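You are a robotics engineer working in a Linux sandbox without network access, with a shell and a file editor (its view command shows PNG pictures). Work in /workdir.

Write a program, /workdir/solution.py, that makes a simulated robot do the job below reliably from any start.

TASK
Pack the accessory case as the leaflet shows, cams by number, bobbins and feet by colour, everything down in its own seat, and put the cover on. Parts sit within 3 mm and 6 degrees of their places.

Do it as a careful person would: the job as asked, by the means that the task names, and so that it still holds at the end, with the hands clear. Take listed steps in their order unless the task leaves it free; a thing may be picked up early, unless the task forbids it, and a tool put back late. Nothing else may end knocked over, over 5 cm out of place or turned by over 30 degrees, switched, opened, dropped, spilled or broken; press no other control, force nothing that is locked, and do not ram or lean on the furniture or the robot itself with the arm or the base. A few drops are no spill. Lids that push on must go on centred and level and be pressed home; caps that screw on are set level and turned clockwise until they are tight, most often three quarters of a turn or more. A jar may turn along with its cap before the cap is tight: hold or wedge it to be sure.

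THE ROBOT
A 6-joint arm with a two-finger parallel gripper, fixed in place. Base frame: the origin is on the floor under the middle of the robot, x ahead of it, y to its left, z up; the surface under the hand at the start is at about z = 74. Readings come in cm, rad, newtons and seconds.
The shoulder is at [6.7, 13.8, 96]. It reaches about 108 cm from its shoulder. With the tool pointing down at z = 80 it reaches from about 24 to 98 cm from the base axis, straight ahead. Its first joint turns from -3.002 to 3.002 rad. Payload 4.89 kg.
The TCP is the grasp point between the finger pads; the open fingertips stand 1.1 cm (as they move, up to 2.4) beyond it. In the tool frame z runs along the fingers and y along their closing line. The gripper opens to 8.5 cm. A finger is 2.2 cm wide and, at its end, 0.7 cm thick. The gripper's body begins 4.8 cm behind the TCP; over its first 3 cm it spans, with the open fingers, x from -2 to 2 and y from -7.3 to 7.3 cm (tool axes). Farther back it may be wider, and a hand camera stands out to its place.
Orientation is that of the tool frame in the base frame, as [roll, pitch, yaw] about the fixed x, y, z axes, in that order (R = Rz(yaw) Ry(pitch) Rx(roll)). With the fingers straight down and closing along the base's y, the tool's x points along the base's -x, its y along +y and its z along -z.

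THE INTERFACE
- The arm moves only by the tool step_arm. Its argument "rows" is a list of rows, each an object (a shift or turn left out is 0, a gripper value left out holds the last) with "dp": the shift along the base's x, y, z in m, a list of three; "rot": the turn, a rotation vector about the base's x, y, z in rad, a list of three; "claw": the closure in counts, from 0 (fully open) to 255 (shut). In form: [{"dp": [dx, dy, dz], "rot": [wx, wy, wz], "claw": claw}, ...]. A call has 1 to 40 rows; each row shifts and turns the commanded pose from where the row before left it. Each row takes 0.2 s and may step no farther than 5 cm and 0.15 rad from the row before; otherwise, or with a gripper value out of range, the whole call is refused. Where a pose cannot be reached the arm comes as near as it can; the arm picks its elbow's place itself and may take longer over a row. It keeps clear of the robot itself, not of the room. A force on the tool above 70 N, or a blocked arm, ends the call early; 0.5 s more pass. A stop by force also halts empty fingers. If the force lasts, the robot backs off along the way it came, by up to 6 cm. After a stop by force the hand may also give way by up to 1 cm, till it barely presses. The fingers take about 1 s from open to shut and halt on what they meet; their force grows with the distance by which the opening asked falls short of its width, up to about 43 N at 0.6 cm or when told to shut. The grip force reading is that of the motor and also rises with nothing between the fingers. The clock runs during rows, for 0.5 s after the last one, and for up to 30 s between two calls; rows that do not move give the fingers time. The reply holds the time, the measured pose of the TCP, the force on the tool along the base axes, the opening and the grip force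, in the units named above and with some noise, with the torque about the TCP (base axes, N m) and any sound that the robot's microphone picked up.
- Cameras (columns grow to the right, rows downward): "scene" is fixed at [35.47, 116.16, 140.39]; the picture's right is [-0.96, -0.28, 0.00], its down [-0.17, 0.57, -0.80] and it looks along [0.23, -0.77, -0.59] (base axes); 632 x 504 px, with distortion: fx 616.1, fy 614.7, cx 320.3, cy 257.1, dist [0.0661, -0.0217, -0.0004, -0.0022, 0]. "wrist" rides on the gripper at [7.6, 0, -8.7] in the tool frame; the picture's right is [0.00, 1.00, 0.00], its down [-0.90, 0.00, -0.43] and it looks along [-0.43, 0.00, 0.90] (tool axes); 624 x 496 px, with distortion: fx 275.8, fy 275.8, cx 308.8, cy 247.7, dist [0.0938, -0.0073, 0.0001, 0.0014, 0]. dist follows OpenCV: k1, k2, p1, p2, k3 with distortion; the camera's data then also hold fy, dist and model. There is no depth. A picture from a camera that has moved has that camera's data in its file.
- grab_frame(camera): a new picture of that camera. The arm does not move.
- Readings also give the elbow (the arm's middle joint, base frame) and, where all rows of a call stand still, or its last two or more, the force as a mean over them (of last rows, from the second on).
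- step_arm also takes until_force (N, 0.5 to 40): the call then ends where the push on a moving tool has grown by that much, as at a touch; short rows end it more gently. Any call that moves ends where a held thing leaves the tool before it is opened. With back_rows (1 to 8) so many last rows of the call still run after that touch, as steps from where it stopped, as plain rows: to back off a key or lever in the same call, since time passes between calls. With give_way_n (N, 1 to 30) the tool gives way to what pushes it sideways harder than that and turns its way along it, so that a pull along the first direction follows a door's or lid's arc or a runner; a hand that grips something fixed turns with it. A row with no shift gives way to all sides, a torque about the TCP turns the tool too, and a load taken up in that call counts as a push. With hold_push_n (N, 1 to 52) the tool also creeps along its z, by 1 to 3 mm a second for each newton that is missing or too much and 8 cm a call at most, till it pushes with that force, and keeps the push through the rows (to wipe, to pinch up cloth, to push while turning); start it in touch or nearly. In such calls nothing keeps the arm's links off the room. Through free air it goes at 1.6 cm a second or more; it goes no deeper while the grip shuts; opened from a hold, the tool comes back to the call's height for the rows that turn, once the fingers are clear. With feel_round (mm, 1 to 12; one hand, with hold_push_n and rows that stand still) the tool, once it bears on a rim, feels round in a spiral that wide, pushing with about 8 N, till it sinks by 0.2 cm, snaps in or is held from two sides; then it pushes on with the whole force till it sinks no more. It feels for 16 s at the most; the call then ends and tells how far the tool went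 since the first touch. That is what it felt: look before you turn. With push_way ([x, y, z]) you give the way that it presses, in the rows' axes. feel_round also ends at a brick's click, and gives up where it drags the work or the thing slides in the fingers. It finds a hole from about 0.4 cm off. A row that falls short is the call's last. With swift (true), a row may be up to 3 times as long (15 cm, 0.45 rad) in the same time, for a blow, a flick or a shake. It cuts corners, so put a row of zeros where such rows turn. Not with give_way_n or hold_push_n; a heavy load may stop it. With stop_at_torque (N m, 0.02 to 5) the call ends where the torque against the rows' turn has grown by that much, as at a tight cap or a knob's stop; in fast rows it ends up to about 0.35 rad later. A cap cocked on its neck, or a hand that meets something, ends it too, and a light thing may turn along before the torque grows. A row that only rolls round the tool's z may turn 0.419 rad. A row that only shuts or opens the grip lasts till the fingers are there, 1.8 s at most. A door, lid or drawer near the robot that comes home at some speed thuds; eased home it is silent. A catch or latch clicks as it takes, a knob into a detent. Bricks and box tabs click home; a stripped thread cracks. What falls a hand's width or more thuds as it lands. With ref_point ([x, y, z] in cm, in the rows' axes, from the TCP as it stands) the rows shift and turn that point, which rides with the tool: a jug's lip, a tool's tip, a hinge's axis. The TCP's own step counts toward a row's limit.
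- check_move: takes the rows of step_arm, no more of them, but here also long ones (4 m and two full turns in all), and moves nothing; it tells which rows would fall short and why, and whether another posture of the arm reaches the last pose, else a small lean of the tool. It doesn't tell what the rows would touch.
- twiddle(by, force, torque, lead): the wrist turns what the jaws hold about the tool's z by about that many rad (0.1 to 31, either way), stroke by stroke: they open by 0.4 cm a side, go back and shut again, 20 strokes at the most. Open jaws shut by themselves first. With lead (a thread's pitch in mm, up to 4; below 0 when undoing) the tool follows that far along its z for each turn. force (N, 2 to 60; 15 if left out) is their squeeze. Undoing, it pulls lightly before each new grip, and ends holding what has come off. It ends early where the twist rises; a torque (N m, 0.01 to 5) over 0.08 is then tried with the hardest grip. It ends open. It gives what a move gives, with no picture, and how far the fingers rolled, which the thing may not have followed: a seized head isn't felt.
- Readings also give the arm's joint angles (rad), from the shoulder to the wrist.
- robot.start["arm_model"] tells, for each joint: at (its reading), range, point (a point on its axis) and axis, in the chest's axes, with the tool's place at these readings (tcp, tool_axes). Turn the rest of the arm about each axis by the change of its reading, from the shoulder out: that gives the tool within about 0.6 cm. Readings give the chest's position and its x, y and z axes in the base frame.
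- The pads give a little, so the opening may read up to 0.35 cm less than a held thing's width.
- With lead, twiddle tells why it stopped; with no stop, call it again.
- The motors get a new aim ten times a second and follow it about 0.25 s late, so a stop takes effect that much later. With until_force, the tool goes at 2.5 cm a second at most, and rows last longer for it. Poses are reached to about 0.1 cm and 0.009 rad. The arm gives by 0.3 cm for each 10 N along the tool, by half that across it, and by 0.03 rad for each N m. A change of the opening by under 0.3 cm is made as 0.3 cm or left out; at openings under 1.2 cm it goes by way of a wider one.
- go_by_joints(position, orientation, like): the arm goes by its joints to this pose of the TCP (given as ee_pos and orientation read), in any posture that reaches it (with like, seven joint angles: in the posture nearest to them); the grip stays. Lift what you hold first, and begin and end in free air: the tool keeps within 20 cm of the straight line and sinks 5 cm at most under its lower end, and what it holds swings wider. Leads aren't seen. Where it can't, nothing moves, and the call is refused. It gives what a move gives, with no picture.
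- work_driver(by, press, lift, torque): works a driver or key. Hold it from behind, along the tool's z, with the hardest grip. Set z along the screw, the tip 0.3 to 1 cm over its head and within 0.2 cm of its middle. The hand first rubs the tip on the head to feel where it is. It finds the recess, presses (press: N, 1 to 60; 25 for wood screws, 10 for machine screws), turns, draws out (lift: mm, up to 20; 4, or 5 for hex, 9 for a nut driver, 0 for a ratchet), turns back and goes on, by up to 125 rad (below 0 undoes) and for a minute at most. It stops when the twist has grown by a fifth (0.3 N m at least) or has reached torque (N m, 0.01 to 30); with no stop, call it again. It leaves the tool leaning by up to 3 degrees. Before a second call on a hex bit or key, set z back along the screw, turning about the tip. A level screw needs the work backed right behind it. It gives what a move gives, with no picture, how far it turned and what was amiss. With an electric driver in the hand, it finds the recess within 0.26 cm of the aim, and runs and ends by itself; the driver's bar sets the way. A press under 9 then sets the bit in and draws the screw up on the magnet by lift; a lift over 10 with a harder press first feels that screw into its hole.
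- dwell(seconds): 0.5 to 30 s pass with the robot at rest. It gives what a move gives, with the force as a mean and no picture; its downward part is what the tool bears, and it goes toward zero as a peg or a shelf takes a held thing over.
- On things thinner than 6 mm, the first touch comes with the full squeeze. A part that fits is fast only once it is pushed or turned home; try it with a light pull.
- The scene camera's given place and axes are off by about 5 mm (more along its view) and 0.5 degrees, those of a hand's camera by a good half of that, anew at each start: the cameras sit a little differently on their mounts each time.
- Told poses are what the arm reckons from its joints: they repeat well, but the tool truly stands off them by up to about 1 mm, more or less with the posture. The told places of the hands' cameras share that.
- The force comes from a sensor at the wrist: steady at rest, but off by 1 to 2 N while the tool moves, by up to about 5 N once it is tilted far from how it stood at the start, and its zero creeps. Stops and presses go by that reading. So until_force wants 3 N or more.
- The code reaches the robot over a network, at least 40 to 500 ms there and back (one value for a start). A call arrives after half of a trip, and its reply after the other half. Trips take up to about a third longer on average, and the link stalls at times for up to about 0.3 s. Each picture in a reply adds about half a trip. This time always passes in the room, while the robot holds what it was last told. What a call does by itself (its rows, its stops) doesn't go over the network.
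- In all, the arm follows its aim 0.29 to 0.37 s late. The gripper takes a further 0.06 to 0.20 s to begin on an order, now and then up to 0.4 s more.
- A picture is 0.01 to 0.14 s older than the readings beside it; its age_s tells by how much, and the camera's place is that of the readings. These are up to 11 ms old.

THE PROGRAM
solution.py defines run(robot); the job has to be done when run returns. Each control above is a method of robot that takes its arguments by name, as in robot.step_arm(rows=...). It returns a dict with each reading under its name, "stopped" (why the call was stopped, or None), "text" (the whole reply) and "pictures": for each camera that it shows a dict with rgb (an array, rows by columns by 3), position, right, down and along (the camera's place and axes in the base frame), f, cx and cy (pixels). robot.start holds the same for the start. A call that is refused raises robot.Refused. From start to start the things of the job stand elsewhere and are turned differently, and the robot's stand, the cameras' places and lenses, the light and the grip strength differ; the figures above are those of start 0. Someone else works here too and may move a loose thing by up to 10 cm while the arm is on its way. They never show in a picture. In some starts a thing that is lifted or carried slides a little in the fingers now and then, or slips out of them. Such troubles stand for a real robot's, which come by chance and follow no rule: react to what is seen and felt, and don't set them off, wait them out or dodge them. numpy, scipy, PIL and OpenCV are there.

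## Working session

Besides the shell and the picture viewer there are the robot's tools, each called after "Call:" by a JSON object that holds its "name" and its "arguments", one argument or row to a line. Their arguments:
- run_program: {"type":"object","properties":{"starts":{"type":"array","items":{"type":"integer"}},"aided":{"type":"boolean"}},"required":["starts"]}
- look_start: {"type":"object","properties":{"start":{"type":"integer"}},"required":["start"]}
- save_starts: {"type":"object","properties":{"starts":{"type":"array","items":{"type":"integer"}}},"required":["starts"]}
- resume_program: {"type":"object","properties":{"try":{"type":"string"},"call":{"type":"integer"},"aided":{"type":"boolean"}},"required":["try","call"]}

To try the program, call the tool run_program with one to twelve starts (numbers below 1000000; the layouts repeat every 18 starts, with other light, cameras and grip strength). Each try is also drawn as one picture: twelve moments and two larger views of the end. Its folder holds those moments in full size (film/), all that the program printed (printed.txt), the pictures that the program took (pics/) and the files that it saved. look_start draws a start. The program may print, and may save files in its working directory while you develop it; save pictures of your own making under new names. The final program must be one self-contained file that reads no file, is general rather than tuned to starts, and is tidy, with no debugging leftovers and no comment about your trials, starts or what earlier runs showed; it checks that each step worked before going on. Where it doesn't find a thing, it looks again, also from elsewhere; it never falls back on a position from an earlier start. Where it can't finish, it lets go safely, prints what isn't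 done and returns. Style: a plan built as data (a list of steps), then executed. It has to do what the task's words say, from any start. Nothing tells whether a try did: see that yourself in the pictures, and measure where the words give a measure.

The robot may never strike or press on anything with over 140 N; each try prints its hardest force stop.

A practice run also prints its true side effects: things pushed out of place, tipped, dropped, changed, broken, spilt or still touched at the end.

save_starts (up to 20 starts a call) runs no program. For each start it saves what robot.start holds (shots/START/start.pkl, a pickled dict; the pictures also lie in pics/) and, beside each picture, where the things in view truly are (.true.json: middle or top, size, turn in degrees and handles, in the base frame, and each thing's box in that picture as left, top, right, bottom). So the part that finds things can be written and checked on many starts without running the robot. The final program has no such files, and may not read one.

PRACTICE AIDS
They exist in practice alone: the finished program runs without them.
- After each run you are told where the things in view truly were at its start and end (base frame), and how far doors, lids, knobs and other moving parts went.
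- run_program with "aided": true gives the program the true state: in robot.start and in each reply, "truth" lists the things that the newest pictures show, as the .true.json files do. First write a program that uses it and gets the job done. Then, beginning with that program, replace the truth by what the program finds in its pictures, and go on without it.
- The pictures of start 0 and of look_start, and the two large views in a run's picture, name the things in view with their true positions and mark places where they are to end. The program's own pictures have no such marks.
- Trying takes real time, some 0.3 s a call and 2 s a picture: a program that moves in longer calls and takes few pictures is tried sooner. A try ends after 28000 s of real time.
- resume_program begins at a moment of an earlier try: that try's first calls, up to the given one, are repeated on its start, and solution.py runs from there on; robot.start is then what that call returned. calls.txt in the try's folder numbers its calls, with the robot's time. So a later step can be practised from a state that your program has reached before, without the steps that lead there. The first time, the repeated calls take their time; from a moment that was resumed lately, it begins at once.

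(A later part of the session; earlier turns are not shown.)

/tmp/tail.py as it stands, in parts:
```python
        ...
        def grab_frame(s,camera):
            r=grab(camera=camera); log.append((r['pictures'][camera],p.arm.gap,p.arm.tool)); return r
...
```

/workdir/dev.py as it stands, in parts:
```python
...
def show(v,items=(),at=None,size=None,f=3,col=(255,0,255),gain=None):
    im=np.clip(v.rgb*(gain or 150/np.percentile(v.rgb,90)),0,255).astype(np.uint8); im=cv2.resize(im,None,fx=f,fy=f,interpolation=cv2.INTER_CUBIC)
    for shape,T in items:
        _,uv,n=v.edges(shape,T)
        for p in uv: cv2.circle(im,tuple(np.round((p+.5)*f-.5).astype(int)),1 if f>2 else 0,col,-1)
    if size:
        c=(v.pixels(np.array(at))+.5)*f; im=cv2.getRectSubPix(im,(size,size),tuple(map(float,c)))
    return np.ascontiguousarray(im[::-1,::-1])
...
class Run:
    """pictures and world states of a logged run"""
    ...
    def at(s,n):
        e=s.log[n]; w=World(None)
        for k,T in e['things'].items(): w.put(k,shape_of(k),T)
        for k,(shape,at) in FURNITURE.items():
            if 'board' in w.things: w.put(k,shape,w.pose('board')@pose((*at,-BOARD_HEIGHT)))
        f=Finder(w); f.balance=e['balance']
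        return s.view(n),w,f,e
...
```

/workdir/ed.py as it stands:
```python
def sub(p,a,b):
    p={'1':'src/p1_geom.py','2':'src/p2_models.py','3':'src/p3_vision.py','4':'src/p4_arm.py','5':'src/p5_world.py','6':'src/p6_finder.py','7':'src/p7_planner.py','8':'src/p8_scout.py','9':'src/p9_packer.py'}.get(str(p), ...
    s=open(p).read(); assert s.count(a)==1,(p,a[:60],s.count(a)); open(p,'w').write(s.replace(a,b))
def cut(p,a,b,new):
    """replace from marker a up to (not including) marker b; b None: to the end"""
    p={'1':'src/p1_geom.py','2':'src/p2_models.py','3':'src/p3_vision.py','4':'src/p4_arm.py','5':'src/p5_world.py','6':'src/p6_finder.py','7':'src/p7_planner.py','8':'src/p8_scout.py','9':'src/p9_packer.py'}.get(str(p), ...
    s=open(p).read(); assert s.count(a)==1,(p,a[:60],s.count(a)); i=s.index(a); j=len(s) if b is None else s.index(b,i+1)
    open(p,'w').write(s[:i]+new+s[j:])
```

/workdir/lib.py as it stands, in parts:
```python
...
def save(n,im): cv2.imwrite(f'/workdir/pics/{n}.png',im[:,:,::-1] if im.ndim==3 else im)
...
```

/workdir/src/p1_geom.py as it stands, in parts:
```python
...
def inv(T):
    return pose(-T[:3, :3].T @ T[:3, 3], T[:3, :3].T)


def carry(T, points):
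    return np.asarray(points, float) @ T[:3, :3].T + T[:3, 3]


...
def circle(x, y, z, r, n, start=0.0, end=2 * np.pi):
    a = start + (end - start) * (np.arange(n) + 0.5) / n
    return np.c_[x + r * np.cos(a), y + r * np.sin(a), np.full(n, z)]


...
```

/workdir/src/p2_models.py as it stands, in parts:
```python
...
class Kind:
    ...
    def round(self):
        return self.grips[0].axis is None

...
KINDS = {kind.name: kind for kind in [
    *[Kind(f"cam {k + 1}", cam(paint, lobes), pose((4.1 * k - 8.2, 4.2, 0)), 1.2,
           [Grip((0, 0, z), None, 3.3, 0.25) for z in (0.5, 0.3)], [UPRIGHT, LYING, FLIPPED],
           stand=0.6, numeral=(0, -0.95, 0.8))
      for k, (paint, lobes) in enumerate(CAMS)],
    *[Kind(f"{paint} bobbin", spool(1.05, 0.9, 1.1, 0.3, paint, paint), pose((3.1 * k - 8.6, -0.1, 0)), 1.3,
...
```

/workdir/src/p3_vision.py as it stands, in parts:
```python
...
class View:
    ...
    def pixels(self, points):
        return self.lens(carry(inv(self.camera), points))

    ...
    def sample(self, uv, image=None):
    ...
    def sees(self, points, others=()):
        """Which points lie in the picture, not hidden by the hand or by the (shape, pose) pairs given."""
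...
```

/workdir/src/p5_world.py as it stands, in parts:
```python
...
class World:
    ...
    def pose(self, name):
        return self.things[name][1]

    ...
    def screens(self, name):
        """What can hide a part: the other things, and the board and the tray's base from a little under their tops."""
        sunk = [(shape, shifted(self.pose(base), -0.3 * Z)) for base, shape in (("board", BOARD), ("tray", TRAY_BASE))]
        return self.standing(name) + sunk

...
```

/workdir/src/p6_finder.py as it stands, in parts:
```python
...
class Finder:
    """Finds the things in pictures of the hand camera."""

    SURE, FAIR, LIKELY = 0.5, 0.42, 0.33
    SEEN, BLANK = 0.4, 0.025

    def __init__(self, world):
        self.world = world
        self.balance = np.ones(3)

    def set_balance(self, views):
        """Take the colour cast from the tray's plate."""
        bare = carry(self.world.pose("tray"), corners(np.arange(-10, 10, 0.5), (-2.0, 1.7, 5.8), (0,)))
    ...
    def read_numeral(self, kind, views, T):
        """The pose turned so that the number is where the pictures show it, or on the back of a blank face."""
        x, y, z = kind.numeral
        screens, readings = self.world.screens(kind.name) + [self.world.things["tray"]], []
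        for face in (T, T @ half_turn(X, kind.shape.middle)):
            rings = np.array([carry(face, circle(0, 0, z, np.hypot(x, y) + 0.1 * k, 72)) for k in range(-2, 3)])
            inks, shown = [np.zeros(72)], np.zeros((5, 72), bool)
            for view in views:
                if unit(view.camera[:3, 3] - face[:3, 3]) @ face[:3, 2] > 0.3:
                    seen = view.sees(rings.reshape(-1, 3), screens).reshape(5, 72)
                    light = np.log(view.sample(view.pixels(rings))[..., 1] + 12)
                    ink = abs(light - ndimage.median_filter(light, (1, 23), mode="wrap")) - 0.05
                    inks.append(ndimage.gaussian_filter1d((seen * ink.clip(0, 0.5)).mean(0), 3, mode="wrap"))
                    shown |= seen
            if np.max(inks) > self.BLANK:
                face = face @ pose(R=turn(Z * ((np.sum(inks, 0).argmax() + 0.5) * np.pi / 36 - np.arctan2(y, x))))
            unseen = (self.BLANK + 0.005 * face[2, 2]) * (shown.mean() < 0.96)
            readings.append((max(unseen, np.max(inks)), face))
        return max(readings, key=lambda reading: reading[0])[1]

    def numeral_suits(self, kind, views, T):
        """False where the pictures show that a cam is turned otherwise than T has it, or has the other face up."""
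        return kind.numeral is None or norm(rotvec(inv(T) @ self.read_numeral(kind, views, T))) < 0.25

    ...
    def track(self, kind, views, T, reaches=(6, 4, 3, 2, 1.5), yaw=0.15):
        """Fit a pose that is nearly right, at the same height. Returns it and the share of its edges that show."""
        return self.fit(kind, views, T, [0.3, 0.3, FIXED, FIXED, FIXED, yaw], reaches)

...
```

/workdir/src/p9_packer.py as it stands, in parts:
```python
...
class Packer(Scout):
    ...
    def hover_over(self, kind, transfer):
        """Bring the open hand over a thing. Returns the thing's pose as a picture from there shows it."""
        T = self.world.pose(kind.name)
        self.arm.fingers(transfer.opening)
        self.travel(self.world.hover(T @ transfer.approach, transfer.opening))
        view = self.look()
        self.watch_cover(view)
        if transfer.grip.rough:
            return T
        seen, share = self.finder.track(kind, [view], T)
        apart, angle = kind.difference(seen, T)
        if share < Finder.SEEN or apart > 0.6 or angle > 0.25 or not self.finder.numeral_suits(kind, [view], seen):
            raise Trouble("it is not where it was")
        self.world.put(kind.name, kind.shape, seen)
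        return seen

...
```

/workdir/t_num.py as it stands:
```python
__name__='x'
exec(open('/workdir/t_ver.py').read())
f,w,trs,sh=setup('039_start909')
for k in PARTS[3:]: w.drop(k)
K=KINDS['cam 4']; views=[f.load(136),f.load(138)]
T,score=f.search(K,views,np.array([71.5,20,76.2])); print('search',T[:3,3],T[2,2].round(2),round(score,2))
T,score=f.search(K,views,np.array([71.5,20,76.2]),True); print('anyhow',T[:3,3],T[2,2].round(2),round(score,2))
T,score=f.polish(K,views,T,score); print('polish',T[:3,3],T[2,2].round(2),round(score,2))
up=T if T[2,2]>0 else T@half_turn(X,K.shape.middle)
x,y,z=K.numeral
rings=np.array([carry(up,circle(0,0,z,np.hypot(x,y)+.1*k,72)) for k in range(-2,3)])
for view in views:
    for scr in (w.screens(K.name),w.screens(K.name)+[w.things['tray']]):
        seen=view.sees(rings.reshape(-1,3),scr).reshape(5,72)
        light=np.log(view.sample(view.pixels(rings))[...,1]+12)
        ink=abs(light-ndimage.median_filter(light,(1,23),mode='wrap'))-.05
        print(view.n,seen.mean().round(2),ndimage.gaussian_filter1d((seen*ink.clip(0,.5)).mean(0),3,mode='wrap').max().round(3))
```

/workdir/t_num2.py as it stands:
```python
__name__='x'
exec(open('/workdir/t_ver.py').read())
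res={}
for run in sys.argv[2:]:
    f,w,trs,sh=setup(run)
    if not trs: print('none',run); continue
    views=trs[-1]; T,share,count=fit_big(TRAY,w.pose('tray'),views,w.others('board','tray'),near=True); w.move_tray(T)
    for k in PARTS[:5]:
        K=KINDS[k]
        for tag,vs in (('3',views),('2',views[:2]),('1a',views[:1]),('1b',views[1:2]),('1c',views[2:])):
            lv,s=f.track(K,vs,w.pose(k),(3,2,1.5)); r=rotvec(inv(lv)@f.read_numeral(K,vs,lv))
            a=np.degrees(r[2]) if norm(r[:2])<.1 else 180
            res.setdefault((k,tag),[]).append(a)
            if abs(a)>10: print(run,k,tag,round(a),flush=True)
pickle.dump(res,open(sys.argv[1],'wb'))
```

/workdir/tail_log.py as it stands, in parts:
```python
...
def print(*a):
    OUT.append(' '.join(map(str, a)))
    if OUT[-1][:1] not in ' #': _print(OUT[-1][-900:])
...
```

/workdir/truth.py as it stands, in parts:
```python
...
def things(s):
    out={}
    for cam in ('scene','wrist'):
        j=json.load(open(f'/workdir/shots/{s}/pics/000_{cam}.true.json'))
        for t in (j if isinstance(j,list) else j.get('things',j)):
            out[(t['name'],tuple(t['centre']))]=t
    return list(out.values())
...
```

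```bash
cd /workdir && export OMP_NUM_THREADS=1 OPENBLAS_NUM_THREADS=1 && python - <<'EOF'
from ed import *
sub(6,"SEEN, BLANK = 0.4, 0.025","SEEN, BLANK = 0.4, 0.018")
sub(6,"""        x, y, z = kind.numeral
""","""        x, y, z = kind.numeral
        lighter = -1 if kind.shape.solids[0].paint in ("white", "yellow") else 1
""")
sub(6,"""ink = abs(light - ndimage.median_filter(light, (1, 23), mode="wrap")) - 0.05""","""ink = lighter * (light - ndimage.median_filter(light, (1, 17), mode="wrap")) - 0.05""")
sub(9," or not self.finder.numeral_suits(kind, [view], seen):",":")
EOF
./mk tail_z.py; sed -n 259,284p src/p6_finder.py; python t_num.py 2>&1 | head -3; (python t_num3.py 0 > /tmp/n30.txt 2>&1 &) ; timeout 560 python t_num3.py 1 > /tmp/n31.txt 2>&1; sleep 5; cat /tmp/n30.txt /tmp/n31.txt
```

```text
    def read_numeral(self, kind, views, T):
        """The pose turned so that the number is where the pictures show it, or on the back of a blank face."""
        x, y, z = kind.numeral
        lighter = -1 if kind.shape.solids[0].paint in ("white", "yellow") else 1
        screens, readings = self.world.screens(kind.name) + [self.world.things["tray"]], []
        for face in (T, T @ half_turn(X, kind.shape.middle)):
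            rings = np.array([carry(face, circle(0, 0, z, np.hypot(x, y) + 0.1 * k, 72)) for k in range(-2, 3)])
            inks, shown = [np.zeros(72)], np.zeros((5, 72), bool)
            for view in views:
                if unit(view.camera[:3, 3] - face[:3, 3]) @ face[:3, 2] > 0.3:
                    seen = view.sees(rings.reshape(-1, 3), screens).reshape(5, 72)
                    light = np.log(view.sample(view.pixels(rings))[..., 1] + 12)
                    ink = lighter * (light - ndimage.median_filter(light, (1, 17), mode="wrap")) - 0.05
                    inks.append(ndimage.gaussian_filter1d((seen * ink.clip(0, 0.5)).mean(0), 3, mode="wrap"))
                    shown |= seen
            if np.max(inks) > self.BLANK:
                face = face @ pose(R=turn(Z * ((np.sum(inks, 0).argmax() + 0.5) * np.pi / 36 - np.arctan2(y, x))))
            unseen = (self.BLANK + 0.005 * face[2, 2]) * (shown.mean() < 0.96)
            readings.append((max(unseen, np.max(inks)), face))
        return max(readings, key=lambda reading: reading[0])[1]

    def numeral_suits(self, kind, views, T):
        """False where the pictures show that a cam is turned otherwise than T has it, or has the other face up."""
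        return kind.numeral is None or norm(rotvec(inv(T) @ self.read_numeral(kind, views, T))) < 0.25

    def window_suits(self, kind, views, T):
search [71.74 23.78 77.66] -1.0 0.68
anyhow [71.74 23.78 77.67] -1.0 0.69
polish [71.74 23.78 77.67] -1.0 0.69
025_start16 106 cam 2 edge 123 0.68
026_start188 103 cam 3 up 118 0.81
027_start192 438 cam 5 seat 98 0.72
Counter({('up', np.False_): 193, ('seat', np.False_): 128, ('edge', np.False_): 10, ('down', np.False_): 6, ('edge', np.True_): 1, ('up', np.True_): 1, ('seat', np.True_): 1})
023_start9 548 cam 5 up 62 0.77
026_start187 159 cam 5 edge 180 0.61
026_start189 471 cam 4 seat 153 0.46
027_start204 127 cam 5 edge 180 0.63
Counter({('up', np.False_): 164, ('seat', np.False_): 123, ('edge', np.False_): 16, ('down', np.False_): 10, ('edge', np.True_): 2, ('up', np.True_): 1, ('seat', np.True_): 1})
```

View /workdir/pics/o0.png

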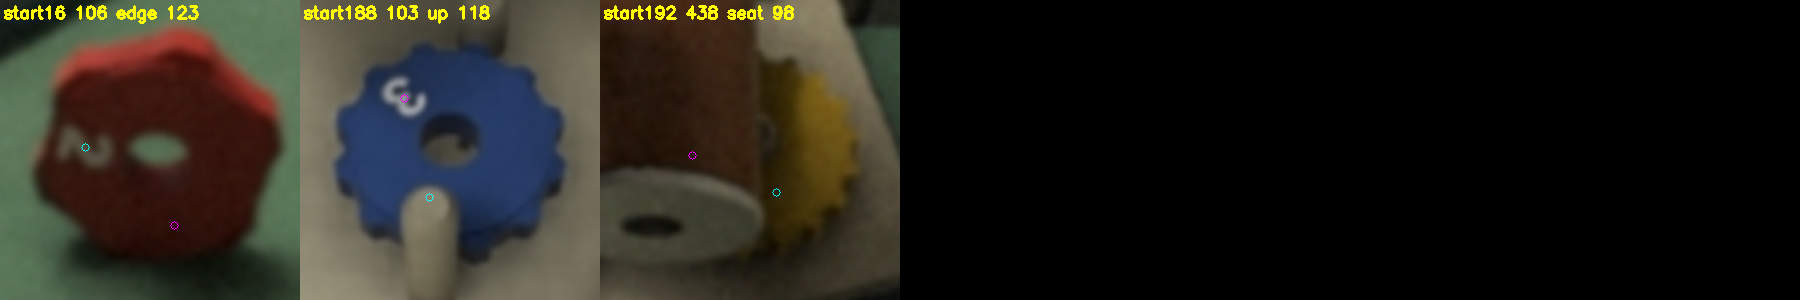

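View /workdir/pics/o1.png

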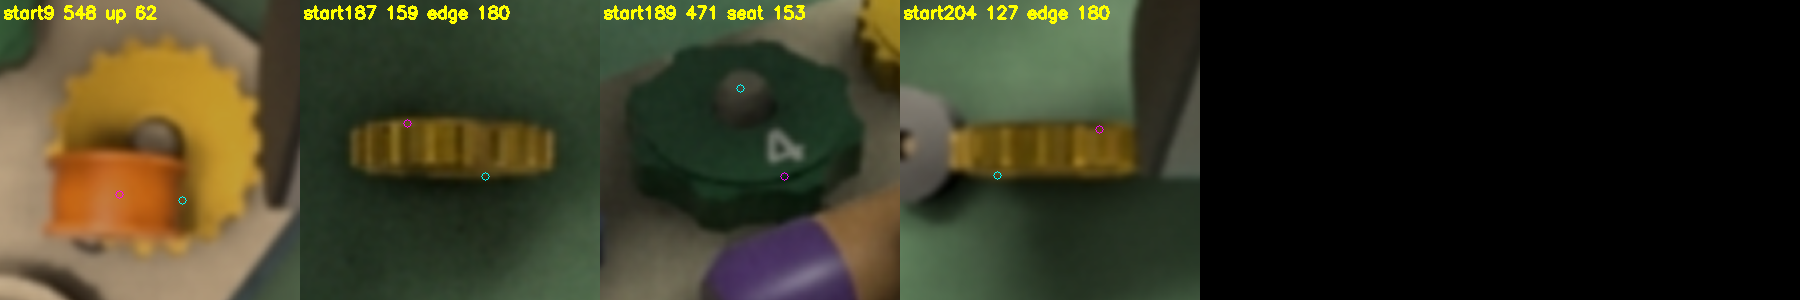

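```bash
cd /workdir && export OMP_NUM_THREADS=1 OPENBLAS_NUM_THREADS=1 && grep -n "def sees" -A14 src/p3_vision.py; grep -n "def hides" -A16 src/p1_geom.py src/p3_vision.py src/p2_models.py; grep -n "def screens" -A6 src/p5_world.py; grep -n "def tray" -A40 src/p2_models.py | head -70; cat > /tmp/a.py <<'EOF'
exec(open('/workdir/dev.py').read())
r=Run('026_start188'); v,w,f,_=r.at(103); K=KINDS['cam 3']; T=w.pose('cam 3'); print(inv(w.pose('tray'))@T)
S,sh=f.track(K,[v],T)
rings=np.array([carry(S,circle(0,0,.8,.95+.1*k,72)) for k in range(-2,3)])
seen=v.sees(rings.reshape(-1,3),w.screens('cam 3')+[w.things['tray']]).reshape(5,72)
L=np.log(v.sample(v.pixels(rings))[...,1]+12); e=L-ndimage.median_filter(L,(1,17),mode='wrap')
np.set_printoptions(linewidth=250)
print(seen[:,:20].astype(int)); print(e[:,:20].round(1))
EOF
python /tmp/a.py
```

```text
70:    def sees(self, points, others=()):
71-        """Which points lie in the picture, not hidden by the hand or by the (shape, pose) pairs given."""
72-        seen = self.inside(self.pixels(points))
73-        screens = [(shape, T, 0.08) for shape, T in others]
74-        if self.tool is not None:
75-            screens.append((hand_shape(self.gap, False), self.tool, 0.06))
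76-        for shape, T, grow in screens:
77-            back = inv(T)
78-            seen[seen] = ~shape.hides(carry(back, points[seen]), carry(back, self.camera[:3, 3]), grow)
79-        return seen
80-
81-    def edges(self, shape, T, others=()):
82-        """A shape's visible edge points in its own frame, with their pixels and normals in the picture."""
83-        points, tangents = shape.edges(carry(inv(T), self.camera[:3, 3]))
84-        seen = self.sees(carry(T, points), others)
src/p1_geom.py:122:    def hides(self, points, eye, grow):
src/p1_geom.py-123-        ray = eye - points
src/p1_geom.py-124-        along = np.clip(((self.middle - points) * ray).sum(1) / (ray * ray).sum(1), 0, 1)
src/p1_geom.py-125-        hidden = norm(points + along[:, None] * ray - self.middle) < self.radius + abs(grow)
src/p1_geom.py-126-        depth = points[hidden] @ self.normals.T + self.offsets - grow
src/p1_geom.py-127-        rate = ray[hidden] @ self.normals.T
src/p1_geom.py-128-        t = -depth / np.where(abs(rate) < 1e-9, 1e-9, rate)
src/p1_geom.py-129-        enter = np.where(rate <= -1e-9, t, 0).max(1, initial=0)
src/p1_geom.py-130-        leave = np.where(rate > -1e-9, t, 1).min(1, initial=1)
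src/p1_geom.py-131-        hidden[hidden] = enter < leave
src/p1_geom.py-132-        return hidden
src/p1_geom.py-133-
src/p1_geom.py-134-    @cached_property
src/p1_geom.py-135-    def skin(self):
src/p1_geom.py-136-        """Points all over the surface."""
src/p1_geom.py-137-        points, step = [], np.clip(self.radius / 8, 0.25, 0.8)
src/p1_geom.py-138-        for tri in self.triangles:
--
src/p1_geom.py:218:    def hides(self, points, eye, grow):
src/p1_geom.py-219-        hidden = np.zeros(len(points), bool)
src/p1_geom.py-220-        for solid in self.solids:
src/p1_geom.py-221-            hidden |= solid.hides(points, eye, grow)
src/p1_geom.py-222-        return hidden
src/p1_geom.py-223-
src/p1_geom.py-224-    def distance(self, points):
src/p1_geom.py-225-        return np.min([solid.distance(points) for solid in self.solids], 0)
src/p1_geom.py-226-
src/p1_geom.py-227-    @cached_property
src/p1_geom.py-228-    def vertices(self):
src/p1_geom.py-229-        return np.vstack([solid.points for solid in self.solids])
src/p1_geom.py-230-
src/p1_geom.py-231-    @cached_property
src/p1_geom.py-232-    def middle(self):
src/p1_geom.py-233-        return (self.vertices.min(0) + self.vertices.max(0)) / 2
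src/p1_geom.py-234-
45:    def screens(self, name):
46-        """What can hide a part: the other things, and the board and the tray's base from a little under their tops."""
47-        sunk = [(shape, shifted(self.pose(base), -0.3 * Z)) for base, shape in (("board", BOARD), ("tray", TRAY_BASE))]
48-        return self.standing(name) + sunk
49-
50-    def over_tray(self, point, radius):
51-        return (abs(carry(inv(self.pose("tray")), point)) - TRAY.vertices.max(0))[:2].max() < radius
207:def tray():
208-    """The case's base. Its frame lies on the plate's top; x runs to the right and y to the back."""
209-    shape = Shape("plate", 0.3)
210-    shape.slab(11, 7, 1.0, (-1.6, -0.8), "case")
211-    shape.slab(10.63, 6.63, 0.73, (-0.8, 0))
212-    shape.rounded(10.63, 6.63, 0.73, 0)
213-    for z in (-1.6, -0.8):
214-        shape.rounded(11, 7, 1.0, z)
215-
216-    def post(name, radius, height, tip, top):
217-        x, y = KINDS[name].seat[:2, 3]
218-        shape.cone(0, radius, height, radius, x, y)
219-        shape.cone(height, radius, top, tip, x, y, sides=False)
220-        shape.ring(x, y, 0, radius)
221-        shape.ring(x, y, top, tip)
222-
223-    def cup(name, outer, inner):
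224-        x, y = KINDS[name].seat[:2, 3]
225-        shape.cone(0, outer, 1.2, outer, x, y)
226-        for z, r in ((0, outer), (1.2, outer), (1.2, inner)):
227-            shape.ring(x, y, z, r)
228-
229-    for k in range(len(CAMS)):
230-        post(f"cam {k + 1}", 0.4, 0.9, 0.26, 1.2)
231-    for paint in BOBBINS:
232-        post(f"{paint} bobbin", 0.25, 1.1, 0.15, 1.3)
233-        x, y = KINDS[f"{paint} bobbin"].seat[:2, 3]
234-        shape.cone(0, 1.3, 0.01, 1.3, x, y, paint, sides=False)
235-        shape.ring(x, y, 0, 1.3)
236-    post("reel", 0.33, 3.1, 0.2, 3.4)
237-    cup("oiler", 1.57, 1.39)
238-    cup("needle tube", 1.07, 0.89)
239-    for paint, _, _ in FEET:
240-        x = KINDS[f"{paint} foot"].seat[0, 3]
241-        shape.box((x - 1.14, x + 1.14), (-6.13, -2.36), (0, 0.45))
242-        shape.block((x - 0.85, x + 0.85), (-5.85, -2.65), (0, 0.451), paint)
243-        half = [(0.9, -5.9), (0.9, -3.7), (0.555, -3.7), (0.555, -2.6)]
244-        shape.outline([(x + a, b) for a, b in half] + [(x - a, b) for a, b in half[::-1]], 0.45)
245-    for wall, z in ((0, 0.45), (0.2, 0.45), (0.2, 0)):
246-        half = [(3.5 - wall, 0.62), (7.68 - wall, 0.62), (7.68 - wall, 0.92), (9.7 + wall, 0.92)]
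247-        shape.outline([(a, b + wall - 4.4) for a, b in half] + [(a, -b - wall - 4.4) for a, b in half[::-1]], z)
[[-0.49  0.87 -0.01  5.19]
 [-0.87 -0.49  0.    2.47]
 [-0.    0.01  1.    0.01]
 [ 0.    0.    0.    1.  ]]
[[1 1 1 1 1 1 1 1 1 1 1 1 1 1 1 1 1 1 1 1]
 [1 1 1 1 1 1 1 1 1 1 1 1 1 1 1 1 1 1 1 1]
 [1 1 1 1 1 1 1 1 1 1 1 1 1 1 1 1 1 1 1 1]
 [1 1 1 1 1 1 1 1 1 1 1 1 1 1 1 1 1 1 1 1]
 [1 1 1 1 1 1 1 1 1 1 1 1 1 1 1 1 1 1 1 1]]
[[-0.  -0.  -0.   0.   0.1  0.2  0.2  0.1  0.   0.  -0.  -0.  -0.   0.   0.  -0.  -0.  -0.  -0.  -0. ]
 [-0.  -0.   0.1  0.3  0.5  0.6  0.6  0.5  0.2  0.  -0.  -0.1 -0.  -0.  -0.  -0.  -0.  -0.   0.  -0. ]
 [-0.  -0.   0.2  0.6  0.7  0.7  0.7  0.7  0.5  0.1 -0.1 -0.1 -0.1 -0.1 -0.  -0.  -0.   0.   0.  -0. ]
 [-0.  -0.   0.3  0.6  0.7  0.6  0.6  0.7  0.6  0.1 -0.1 -0.2 -0.2 -0.1 -0.1 -0.  -0.   0.   0.   0. ]
 [-0.  -0.   0.3  0.6  0.6  0.6  0.6  0.6  0.5  0.1 -0.1 -0.3 -0.2 -0.2 -0.1 -0.1 -0.  -0.   0.   0. ]]
```

```bash
cd /workdir && export OMP_NUM_THREADS=1 OPENBLAS_NUM_THREADS=1 && cat >> /tmp/a.py <<'EOF'
tr=w.pose('tray'); print('reel seat',KINDS['reel'].seat[:3,3]); 
eye=carry(inv(tr),v.camera[:3,3]); P=carry(inv(tr),rings[2,5]); print(eye,P)
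for t in np.linspace(0,.25,6): print((P+t*(eye-P)).round(2))
im=show(v,[w.things['tray']] ,at=carry(T,K.shape.middle),size=600,f=5) if False else show(v,at=carry(T,K.shape.middle),size=600,f=4)
lib.save('o',im)
EOF
python /tmp/a.py | tail -9; grep -n "def show" -A14 dev.py
```

```text
 [-0.  -0.   0.3  0.6  0.6  0.6  0.6  0.6  0.5  0.1 -0.1 -0.3 -0.2 -0.2 -0.1 -0.1 -0.  -0.   0.   0. ]]
reel seat [ 4.4 -0.1  0. ]
[ 6.89 -4.36 15.05] [5.15 1.5  0.81]
[5.15 1.5  0.81]
[5.23 1.21 1.52]
[5.32 0.92 2.23]
[5.41 0.63 2.94]
[5.49 0.33 3.66]
[5.58 0.04 4.37]
10:def show(v,items=(),at=None,size=None,f=3,col=(255,0,255),gain=None):
11-    im=np.clip(v.rgb*(gain or 150/np.percentile(v.rgb,90)),0,255).astype(np.uint8); im=cv2.resize(im,None,fx=f,fy=f,interpolation=cv2.INTER_CUBIC)
12-    for shape,T in items:
13-        _,uv,n=v.edges(shape,T)
14-        for p in uv: cv2.circle(im,tuple(np.round((p+.5)*f-.5).astype(int)),1 if f>2 else 0,col,-1)
15-    if size:
16-        c=(v.pixels(np.array(at))+.5)*f; im=cv2.getRectSubPix(im,(size,size),tuple(map(float,c)))
17-    return np.ascontiguousarray(im[::-1,::-1])
18-def logged(path):
19-    told_mount,log,t0,t1=pickle.load(open(path,'rb'))
20-    vs=[]
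21-    for e in log:
22-        v=View(e[0]); v.attach(v.camera@inv(told_mount),e[1],told_mount); v.tag=e[3] if len(e)>3 else None; v.read=e[2]; vs.append(v)
23-    return told_mount,vs,t0,t1
24-def fit_dims(build,P,views,T,free_pose,D=None,fit_cam=False,reaches=(3,2,2,1.5,1.5,1.5),arm=0.0,fixed=()):
```

View /workdir/pics/o.png

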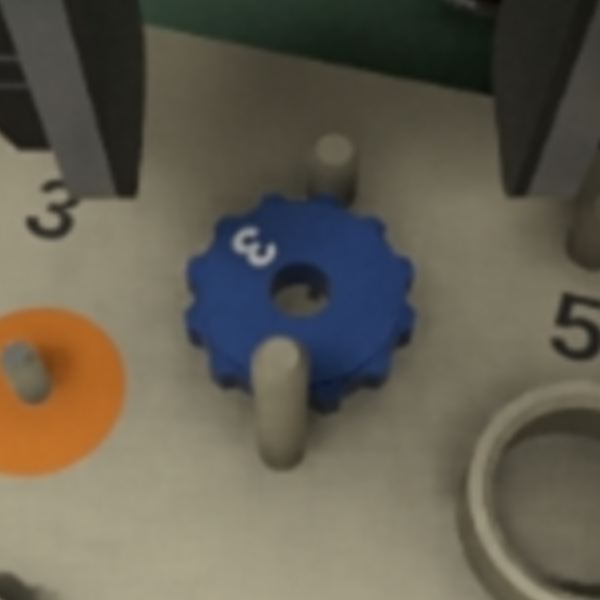

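```bash
cd /workdir && export OMP_NUM_THREADS=1 OPENBLAS_NUM_THREADS=1 && R=$(ls runs | grep -E "^(029|03[0-3]|035|039)_start" | tr '\n' ' '); echo $R | wc -w; A=$(echo $R | tr ' ' '\n' | awk 'NR%2==0' | tr '\n' ' '); B=$(echo $R | tr ' ' '\n' | awk 'NR%2==1' | tr '\n' ' '); (python t_num2.py /tmp/nA.pkl $A > /tmp/nA.txt 2>&1 &); timeout 560 python t_num2.py /tmp/nB.pkl $B > /tmp/nB.txt 2>&1; sleep 10; cat /tmp/nA.txt /tmp/nB.txt; cat stub_measure.py; ls runs/039_start909 runs/035_start737; tail -60 runs/039_start909/calls.txt | cut -c1-150
```

```text
50
Traceback (most recent call last):
  File "/workdir/t_num2.py", line 5, in <module>
    f,w,trs,sh=setup(run)
               ~~~~~^^^^^
  File "<string>", line 5, in setup
  File "<string>", line 3, in pic
FileNotFoundError: [Errno 2] No such file or directory: 'runs/033_start4513/pics/000_wrist.json'
Traceback (most recent call last):
  File "/workdir/t_num2.py", line 5, in <module>
    f,w,trs,sh=setup(run)
               ~~~~~^^^^^
  File "<string>", line 5, in setup
  File "<string>", line 3, in pic
FileNotFoundError: [Errno 2] No such file or directory: 'runs/032_start4501/pics/000_wrist.json'
def run(robot):
    for t in robot.grab_frame(camera="wrist")["truth"]:
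        print(t["name"], t.get("centre"), t.get("yaw"), t.get("tilt"))
runs/035_start737:
calls.txt
film
film.png
pics
printed.txt
solution.py

runs/039_start909:
calls.txt
film
film.png
pics
printed.txt
solution.py
366 720.5 s step_arm
367 722.8 s step_arm
368 724.2 s step_arm
369 724.2 s grab_frame
370 726.0 s step_arm
371 730.6 s step_arm
372 730.6 s grab_frame
373 731.9 s step_arm
374 735.5 s step_arm
375 737.7 s step_arm
376 737.8 s grab_frame
377 739.8 s step_arm
378 743.6 s step_arm
379 743.6 s grab_frame
380 745.1 s step_arm
381 748.2 s step_arm
382 749.4 s step_arm
383 750.8 s step_arm
384 752.1 s step_arm
385 753.5 s step_arm
386 754.8 s step_arm
387 758.2 s step_arm
388 759.4 s step_arm
389 761.7 s step_arm
390 763.3 s step_arm
391 763.3 s grab_frame
392 770.1 s step_arm
393 771.9 s step_arm
394 772.0 s grab_frame
395 777.4 s step_arm
396 778.4 s step_arm
397 779.7 s step_arm
398 779.8 s grab_frame
399 783.2 s step_arm
400 783.3 s grab_frame
401 787.9 s step_arm
402 792.7 s step_arm
403 792.8 s grab_frame
404 794.0 s step_arm
405 797.0 s step_arm
406 798.6 s step_arm
407 798.6 s grab_frame
408 800.7 s step_arm
409 804.6 s step_arm
410 804.7 s grab_frame
411 806.2 s step_arm
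412 810.8 s step_arm
413 811.9 s step_arm
414 813.3 s step_arm
415 816.3 s step_arm
416 819.1 s step_arm
417 820.3 s step_arm
418 822.6 s step_arm
419 823.8 s step_arm
420 826.8 s step_arm
421 828.5 s step_arm
422 828.6 s grab_frame
423 834.2 s step_arm
424 834.3 s grab_frame
425 840.9 s step_arm
```

```bash
cd /workdir && export OMP_NUM_THREADS=1 OPENBLAS_NUM_THREADS=1 && R=$(for r in $(ls runs | grep -E "^(029|03[0-3]|035|039)_start"); do [ -f runs/$r/pics/000_wrist.json ] && [ $(ls runs/$r/pics | wc -l) -gt 100 ] && echo $r; done | tr '\n' ' '); echo $R | wc -w; (nohup nice python t_num2.py /tmp/nA.pkl $R > /tmp/nA.txt 2>&1 &); cat runs/039_start909/printed.txt; sed -n 120,170p runs/039_start909/calls.txt | tr '\n' ';'; sed -n 385,405p runs/039_start909/calls.txt | tr '\n' ';'
```

```text
48
cam 4: stopped in row 8: the held thing left the tool; the commanded pose is now the measured one
cam 4: stopped in row 12: the held thing left the tool; the commanded pose is now the measured one
pink bobbin: stopped in row 18: the held thing left the tool; the commanded pose is now the measured one
The case is packed and its cover is on.
120 260.1 s grab_frame;121 262.2 s step_arm;122 265.1 s step_arm;123 265.2 s grab_frame;124 266.7 s step_arm;125 269.8 s step_arm;126 271.0 s step_arm;127 272.3 s step_arm;128 273.7 s step_arm;129 277.1 s step_arm;130 278.6 s step_arm;131 281.0 s step_arm;132 282.5 s step_arm;133 282.6 s grab_frame;134 284.6 s step_arm;135 287.5 s step_arm;136 287.6 s grab_frame;137 288.8 s step_arm;138 292.6 s step_arm;139 294.2 s step_arm;140 294.2 s grab_frame;141 296.4 s step_arm;142 299.0 s step_arm;143 299.1 s grab_frame;144 300.5 s step_arm;145 303.7 s step_arm;146 304.8 s step_arm;147 306.2 s step_arm;148 309.6 s step_arm;149 311.3 s step_arm;150 313.7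 s step_arm;151 315.2 s step_arm;152 315.3 s grab_frame;153 317.3 s step_arm;154 321.3 s step_arm;155 321.4 s grab_frame;156 322.6 s step_arm;157 326.5 s step_arm;158 328.1 s step_arm;159 328.2 s grab_frame;160 330.2 s step_arm;161 339.0 s step_arm;162 341.2 s step_arm;163 341.2 s grab_frame;164 342.7 s step_arm;165 345.6 s step_arm;166 346.8 s step_arm;167 348.1 s step_arm;168 349.5 s step_arm;169 350.9 s step_arm;170 354.7 s step_arm;385 753.5 s step_arm;386 754.8 s step_arm;387 758.2 s step_arm;388 759.4 s step_arm;389 761.7 s step_arm;390 763.3 s step_arm;391 763.3 s grab_frame;392 770.1 s step_arm;393 771.9 s step_arm;394 772.0 s grab_frame;395 777.4 s step_arm;396 778.4 s step_arm;397 779.7 s step_arm;398 779.8 s grab_frame;399 783.2 s step_arm;400 783.3 s grab_frame;401 787.9 s step_arm;402 792.7 s step_arm;403 792.8 s grab_frame;404 794.0 s step_arm;405 797.0 s step_arm;
```

Call:
{"name": "resume_program", "arguments": {
  "try": "039_start909",
  "call": 391
}}

```text
start 909: the program crashed; ended at 763 s after 0 calls; force stops 0; side effects: none; picture: runs/040_start909/film.png
truly, at the start (base frame, cm): stitch cam middle [76.0, 5.5, 76.2], turned -90.0 degrees; stitch cam middle [69.5, 12.5, 76.2], turned -90.0 degrees; stitch cam middle [69.5, -1.5, 76.2], turned -90.0 degrees; stitch cam middle [63.0, 5.5, 76.2], turned -90.0 degrees; stitch cam middle [76.0, 12.5, 76.2], turned -90.0 degrees; wound bobbin middle [63.0, -1.5, 76.2], turned -90.0 degrees; wound bobbin middle [63.0, 12.5, 76.2], turned -90.0 degrees; wound bobbin middle [76.0, -1.5, 76.2], turned -90.0 degrees; wound bobbin middle [69.5, 5.5, 76.2], turned -90.0 degrees; zigzag foot middle [66.3, 50.1, 76.4], turned -54.0 degrees; roller foot middle [63.4, 57.4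, 76.4], turned -90.0 degrees; glide foot middle [57.4, 34.5, 75.2], turned -99.0 degrees; waxed thread reel middle [87.3, 19.4, 77.3], turned -126.0 degrees; oiler middle [89.8, -2.0, 77.8], turned -14.0 degrees; needle tube middle [85.2, 5.6, 77.7], turned -92.0 degrees; race brush middle [63.5, 63.2, 75.9], turned 56.0 degrees
truly, at the end (base frame, cm): stitch cam middle [73.7, 37.2, 77.2], turned -90.0 degrees; stitch cam middle [73.7, 33.1, 77.2], turned -90.0 degrees; stitch cam middle [73.7, 29.0, 77.2], turned -90.0 degrees; stitch cam middle [73.7, 24.9, 77.2], turned 1.0 degrees; stitch cam middle [73.7, 20.9, 77.2], turned -90.0 degrees; wound bobbin middle [69.4, 37.6, 77.3], turned -135.0 degrees; wound bobbin middle [69.4, 34.5, 77.3], turned -69.0 degrees; wound bobbin middle [69.3, 31.4, 77.3], turned -90.0 degrees; wound bobbin middle [69.4, 28.3, 77.3], turned -90.0 degrees; zigzag foot middle [65.2, 37.7, 78.0], turned -90.0 degrees; roller foot middle [65.3, 34.3, 78.0], turned -90.0 degrees; glide foot middle [65.2, 31.0, 78.0], turned -90.0 degrees; waxed thread reel middle [69.4, 24.6, 78.9], turned -125.0 degrees; oiler middle [69.4, 20.5, 79.4], turned -14.0 degrees; needle tube middle [65.3, 27.7, 79.3], turned -92.0 degrees; race brush middle [65.1, 22.4, 77.5], turned -90.0 degrees
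Traceback (most recent call last):
  File "solution.py", line 2316, in run
    step.action(packer, *step.arguments)
    ~~~~~~~~~~~^^^^^^^^^^^^^^^^^^^^^^^^^
  File "solution.py", line 1852, in find_case
    self.spot_tray()
    ~~~~~~~~~~~~~~^^
  File "solution.py", line 1783, in spot_tray
    views, home = [View(self.robot.start["pictures"]["scene"])], self.arm.aim
                        ~~~~~~~~~~~~~~~~~~~~~~~~~~~~^^^^^^^^^
KeyError: 'scene'
```

Call:
{"name": "resume_program", "arguments": {
  "try": "039_start909",
  "call": 392
}}

```text
start 909: the program crashed; ended at 770 s after 0 calls; force stops 0; side effects: none; picture: runs/041_start909/film.png
truly, at the start (base frame, cm): stitch cam middle [76.0, 5.5, 76.2], turned -90.0 degrees; stitch cam middle [69.5, 12.5, 76.2], turned -90.0 degrees; stitch cam middle [69.5, -1.5, 76.2], turned -90.0 degrees; stitch cam middle [63.0, 5.5, 76.2], turned -90.0 degrees; stitch cam middle [76.0, 12.5, 76.2], turned -90.0 degrees; wound bobbin middle [63.0, -1.5, 76.2], turned -90.0 degrees; wound bobbin middle [63.0, 12.5, 76.2], turned -90.0 degrees; wound bobbin middle [76.0, -1.5, 76.2], turned -90.0 degrees; wound bobbin middle [69.5, 5.5, 76.2], turned -90.0 degrees; zigzag foot middle [66.3, 50.1, 76.4], turned -54.0 degrees; roller foot middle [63.4, 57.4, 76.4], turned -90.0 degrees; glide foot middle [57.4, 34.5, 75.2], turned -99.0 degrees; waxed thread reel middle [87.3, 19.4, 77.3], turned -126.0 degrees; oiler middle [89.8, -2.0, 77.8], turned -14.0 degrees; needle tube middle [85.2, 5.6, 77.7], turned -92.0 degrees; race brush middle [63.5, 63.2, 75.9], turned 56.0 degrees
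truly, at the end (base frame, cm): stitch cam middle [73.7, 37.2, 77.2], turned -90.0 degrees; stitch cam middle [73.7, 33.1, 77.2], turned -90.0 degrees; stitch cam middle [73.7, 29.0, 77.2], turned -90.0 degrees; stitch cam middle [73.7, 24.9, 77.2], turned 1.0 degrees; stitch cam middle [73.7, 20.9, 77.2], turned -90.0 degrees; wound bobbin middle [69.4, 37.6, 77.3], turned -135.0 degrees; wound bobbin middle [69.4, 34.5, 77.3], turned -69.0 degrees; wound bobbin middle [69.3, 31.4, 77.3], turned -90.0 degrees; wound bobbin middle [69.4, 28.3, 77.3], turned -90.0 degrees; zigzag foot middle [65.2, 37.7, 78.0], turned -90.0 degrees; roller foot middle [65.3, 34.3, 78.0], turned -90.0 degrees; glide foot middle [65.2, 31.0, 78.0], turned -90.0 degrees; waxed thread reel middle [69.4, 24.6, 78.9], turned -125.0 degrees; needle tube middle [65.3, 27.7, 79.3], turned -92.0 degrees; race brush middle [65.1, 22.4, 77.5], turned -90.0 degrees; accessory case cover middle [76.5, 55.5, 80.0], turned -90.0 degrees
Traceback (most recent call last):
  File "solution.py", line 2312, in run
    packer, done = Packer(robot), {None}
                   ~~~~~~^^^^^^^
  File "solution.py", line 2023, in __init__
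    super().__init__(robot)
    ~~~~~~~~~~~~~~~~^^^^^^^
  File "solution.py", line 1733, in __init__
    self.told_mount = self.mount = inv(self.arm.tool) @ View(robot.start["pictures"]["wrist"]).camera
                                                             ~~~~~~~~~~~~~~~~~~~~~~~^^^^^^^^^
KeyError: 'wrist'
```

```bash
cd /workdir; cat /tmp/nA.txt
```

```text
035_start737 cam 5 3 -22
035_start737 cam 5 2 -22
035_start737 cam 5 1a -22
035_start737 cam 5 1b -22
035_start737 cam 5 1c -22
039_start909 cam 4 3 180
039_start909 cam 4 2 180
039_start909 cam 4 1a 180
039_start909 cam 4 1b 180
039_start909 cam 4 1c 180
```

```bash
cd /workdir && cat tail_log.py tail_a.py; grep -n "robot.start" src/*.py; cat > tail_r.py <<'EOF'


_run_plain = run


def run(robot):
    robot.step_arm(rows=[{"dp": [0, 0, 0.03]}] * 3)
    got = robot.step_arm(rows=[{}, {}])
    start = dict(robot.start, **{k: v for k, v in got.items() if k != "pictures"})
    start["pictures"] = {c: robot.grab_frame(camera=c)["pictures"][c] for c in ("scene", "wrist")}
    robot.start = start
    _run_plain(robot)
EOF
./mk tail_z.py tail_r.py
```

```text
# DEV
import pickle, time, traceback
np.set_printoptions(precision=2, suppress=True, linewidth=200)
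LOG, CALLS, WATCHDOG = [], [], 2300
_print, OUT = print, []
def print(*a):
    OUT.append(' '.join(map(str, a)))
    if OUT[-1][:1] not in ' #': _print(OUT[-1][-900:])
class Spy:
    def __init__(s, robot):
        s.r = robot; s.start = robot.start; s.Refused = robot.Refused; s.n = 0; s.pics = 0; s.t = 0; s.truth = []
    def __getattr__(s, name):
        f = getattr(s.r, name)
        def g(**kw):
            r = f(**kw); s.n += 1
            if name == 'grab_frame': s.pics += 1; s.truth = r.get('truth') or []; return r
            s.t = r['time']
            if s.t > WATCHDOG: raise RuntimeError('watchdog')
            m = ' '.join(map(str, ('      call', s.n, len(kw.get('rows', ())), {k: v for k, v in kw.items() if k != 'rows'}, 't%.0f' % r['time'], np.array(r['ee_pos']), 'F', np.array(r['contact_force']), 'M', np.array(r['wrist_torque']), 'gap', r['finger_gap'], r['gripper_force'], r['stopped'], r.get('sound', ''))))
            CALLS.append(m)
            if r.get('stopped') and 'until_force' not in kw or r.get('sound'): print(m)
            return r
        return g
def trace(cls, name, show):
    f = getattr(cls, name)
    def g(self, *a, **k):
        t = time.process_time(); r = f(self, *a, **k); m = show(self, a, r)
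        if m: print('   ', name, m, '[%d %.1fs]' % (SPY.n, time.process_time() - t))
        return r
    setattr(cls, name, g)
def before(cls, name, show):
    f = getattr(cls, name)
    def g(self, *a, **k):
        print(show(self, a)); return f(self, *a, **k)
    setattr(cls, name, g)
def ps(k, T): return '%s yaw %.1f tilt %.0f' % (carry(T, k.shape.middle), np.degrees(heading(T)), np.degrees(np.arccos(np.clip(T[2, 2], -1, 1))))
_look = Scout.look
def look(self):
    v = _look(self)
    LOG.append(dict(n=SPY.n, tool=v.tool, gap=v.gap, mount=self.mount, load=None if self.load is None else self.load[1], things={k: T for k, (_, T) in self.world.things.items()}, balance=self.finder.balance, doubts=dict(self.doubts), truth=SPY.truth))
    return v
Scout.look = look
for _n in ('pack', 'check_parts', 'close'): before(Packer, _n, lambda s, a, _n=_n: '# %s %s t%.0f [%d]' % (_n, ' '.join(a), SPY.t, SPY.n))
trace(Finder, 'search', lambda s, a, r: '%s %.2f %s %s' % (a[0].name, r[1], '' if r[0] is None else ps(a[0], r[0]), 'anyhow' if len(a) > 3 else ''))
trace(Finder, 'track', lambda s, a, r: '%s %.2f moved %s %.1f' % (a[0].name, r[1], (r[0] - a[2])[:2, 3], np.degrees(rotvec(inv(a[2]) @ r[0])[2])))
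trace(Finder, 'gauge', lambda s, a, r: '%s %.2f off %s %s' % (a[0].name, r[1], (inv(s.world.pose('tray')) @ r[0] - a[0].seat)[:3, 3], np.degrees(rotvec(inv(s.world.pose('tray')) @ r[0]))))
trace(Scout, 'confirm', lambda s, a, r: (len(a[1]) == 1 or not r) and a[0].name in s.world.things and s.world.over_tray(s.world.pose(a[0].name)[:3, 3], 0) and '%s %s' % (a[0].name, r))
trace(Finder, 'shows_through', lambda s, a, r: '%.2f' % r)
TRUE = {'grey foot': 'zigzag foot', 'brass foot': 'roller foot', 'white foot': 'glide foot', 'brush': 'race brush', 'reel': 'waxed thread reel', 'oiler': 'oiler', 'needle tube': 'needle tube', 'cover': 'accessory case cover'}
def truly(name, near):
    label = TRUE.get(name, 'stitch cam' if 'cam' in name else 'wound bobbin')
    found = sorted([t for e in LOG[-2:] for t in e['truth'] if t['name'] == label], key=lambda t: norm(np.array(t['centre']) - near))
    return '' if not found else ' TRUE %s y%.0f t%.0f' % (found[0]['centre'], found[0]['yaw'], found[0]['tilt'])
trace(Scout, 'inspect', lambda s, a, r: '%s %s %s%s' % (a[0].name, a[1], r[1] > .33 and '%.2f %s' % (r[1], ps(a[0], r[0])), truly(a[0].name, r[0][:3, 3] if r[1] > .33 else a[1])))
def _checked(s, a, r):
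    return ' | '.join(n[:3] + n[-1] + truly(n, s.world.pose('tray')[:3, 3] + s.world.pose('tray')[:3, :3] @ KINDS[n].seat[:3, 3])[5:] for n in PARTS)
trace(Packer, 'check_parts', _checked)
trace(Scout, 'find_cover', lambda s, a, r: '%s' % (r and ps(KINDS['cover'], s.world.pose('cover'))))
for _n in ('plan', 'plan_cover'): trace(Planner, _n, lambda s, a, r: '%s onto %s%s open %.2f w %.1f grip %s lean %.0f/%.0f skew %.0f' % (r.kind.name, r.onto, ' ROUGH' * r.grip.rough, r.opening, r.grip.width, carry(r.hold, r.grip.point), *[np.degrees(angle_between((P @ inv(r.hold))[:3, 2], -Z)) for P in (s.world.pose(r.kind.name), s.world.pose(r.onto) @ r.goal)], np.degrees(norm(rotvec(r.approach @ r.hold)))))
trace(Arm, 'feel', lambda s, a, r: r and 'stop %.2f short, F %s M %s' % ((s.tool - a[0])[2, 3], np.array(s.reading['contact_force']), np.array(s.reading['wrist_torque'])))
trace(Packer, 'lower', lambda s, a, r: 'short %.2f miss %s F %s' % (r, (s.arm.tool - a[1])[:2, 3], np.array(s.arm.reading['contact_force'])))
trace(Arm, 'fingers', lambda s, a, r: s.reading['gripper_force'] > 5 and 'asked %.2f gap %.2f force %.0f F %s' % (a[0], s.gap, s.reading['gripper_force'], np.array(s.reading['contact_force'])))
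_fit, FITS = fit_edges, []
def fit_edges(sightings, spread, reaches, x=None):
    r = _fit(sightings, spread, reaches, x); FITS.append(r); del FITS[:-17]
    if len(spread) == 12: print('    calibration', r[0], '%.2f' % r[1])
    return r
def _held(s, a, r):
    if a[0].name == 'cover':
        x, share, n = max(FITS[-12:], key=lambda fit: fit[1] - 0.05 * norm(fit[0])); return '%.2f n%d %s' % (share, n, x.round(3))
    d, f = [max(F, key=lambda fit: fit[1] - 0.05 * norm(fit[0])) for F in (FITS[1:5], FITS[5:])]
    return '%s still %.2f n%d drop %.2f (%.2f) free %.2f %s' % ('SLID' if r else '', FITS[0][1], FITS[0][2], d[1], d[0][2], f[1], f[0][[2, 4]].round(3))
trace(Packer, 'follow_load', _held)
_big = fit_big
def fit_big(shape, T, views, others, **k):
    r = _big(shape, T, views, others, **k)
    if shape is TRAY or not k.get('near') or r[2] > 80 and r[1] < .4:
        print('    big', 'tray' if shape is TRAY else 'board' if shape is BOARD else 'cover', '%.2f n%d moved %s %.2f [%d]' % (r[1], r[2], (r[0] - T)[:3, 3], np.degrees(rotvec(inv(T) @ r[0])[2]), SPY.n))
    return r
def spied(robot, job):
    global SPY
    SPY = Spy(robot)
    try: job(SPY)
    except Exception: print(traceback.format_exc())
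    finally:
        pickle.dump(LOG, open('log.pkl', 'wb')); print('calls', SPY.n, 'pics', SPY.pics, 'cpu %.0f' % time.process_time())
        open('trace.txt', 'w').write('\n'.join(OUT) + '\n'); open('steps.txt', 'w').write('\n'.join(CALLS) + '\n')
_run = run
def run(robot): spied(robot, _run)
src/p4_arm.py:14:        self.reading = robot.start
src/p4_arm.py:15:        model = robot.start["arm_model"]
src/p4_arm.py:19:        chest = pose(robot.start["chest position"], np.array(robot.start["chest axes"]).T)
src/p8_scout.py:23:        self.told_mount = self.mount = inv(self.arm.tool) @ View(robot.start["pictures"]["wrist"]).camera
src/p8_scout.py:73:        views, home = [View(self.robot.start["pictures"]["scene"])], self.arm.aim
```

Call:
{"name": "resume_program", "arguments": {
  "try": "039_start909",
  "call": 392
}}

```text
start 909: the program ran to its end; ended at 1246 s after 189 calls; force stops 0; side effects: none; picture: runs/042_start909/film.png
truly, at the start (base frame, cm): stitch cam middle [76.0, 5.5, 76.2], turned -90.0 degrees; stitch cam middle [69.5, 12.5, 76.2], turned -90.0 degrees; stitch cam middle [69.5, -1.5, 76.2], turned -90.0 degrees; stitch cam middle [63.0, 5.5, 76.2], turned -90.0 degrees; stitch cam middle [76.0, 12.5, 76.2], turned -90.0 degrees; wound bobbin middle [63.0, -1.5, 76.2], turned -90.0 degrees; wound bobbin middle [63.0, 12.5, 76.2], turned -90.0 degrees; wound bobbin middle [76.0, -1.5, 76.2], turned -90.0 degrees; wound bobbin middle [69.5, 5.5, 76.2], turned -90.0 degrees; zigzag foot middle [66.3, 50.1, 76.4], turned -54.0 degrees; roller foot middle [63.4, 57.4, 76.4], turned -90.0 degrees; glide foot middle [57.4, 34.5, 75.2], turned -99.0 degrees; waxed thread reel middle [87.3, 19.4, 77.3], turned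 -126.0 degrees; oiler middle [89.8, -2.0, 77.8], turned -14.0 degrees; needle tube middle [85.2, 5.6, 77.7], turned -92.0 degrees; race brush middle [63.5, 63.2, 75.9], turned 56.0 degrees
truly, at the end (base frame, cm): accessory case cover middle [69.5, 29.0, 80.8], turned -90.0 degrees; accessory case base middle [69.5, 29.0, 77.7], turned -90.0 degrees; accessory case board middle [75.0, 29.0, 75.2], turned -90.0 degrees; accessory case leaflet middle [101.6, 27.6, 87.3], turned -90.0 degrees
The case is packed and its cover is on.
```

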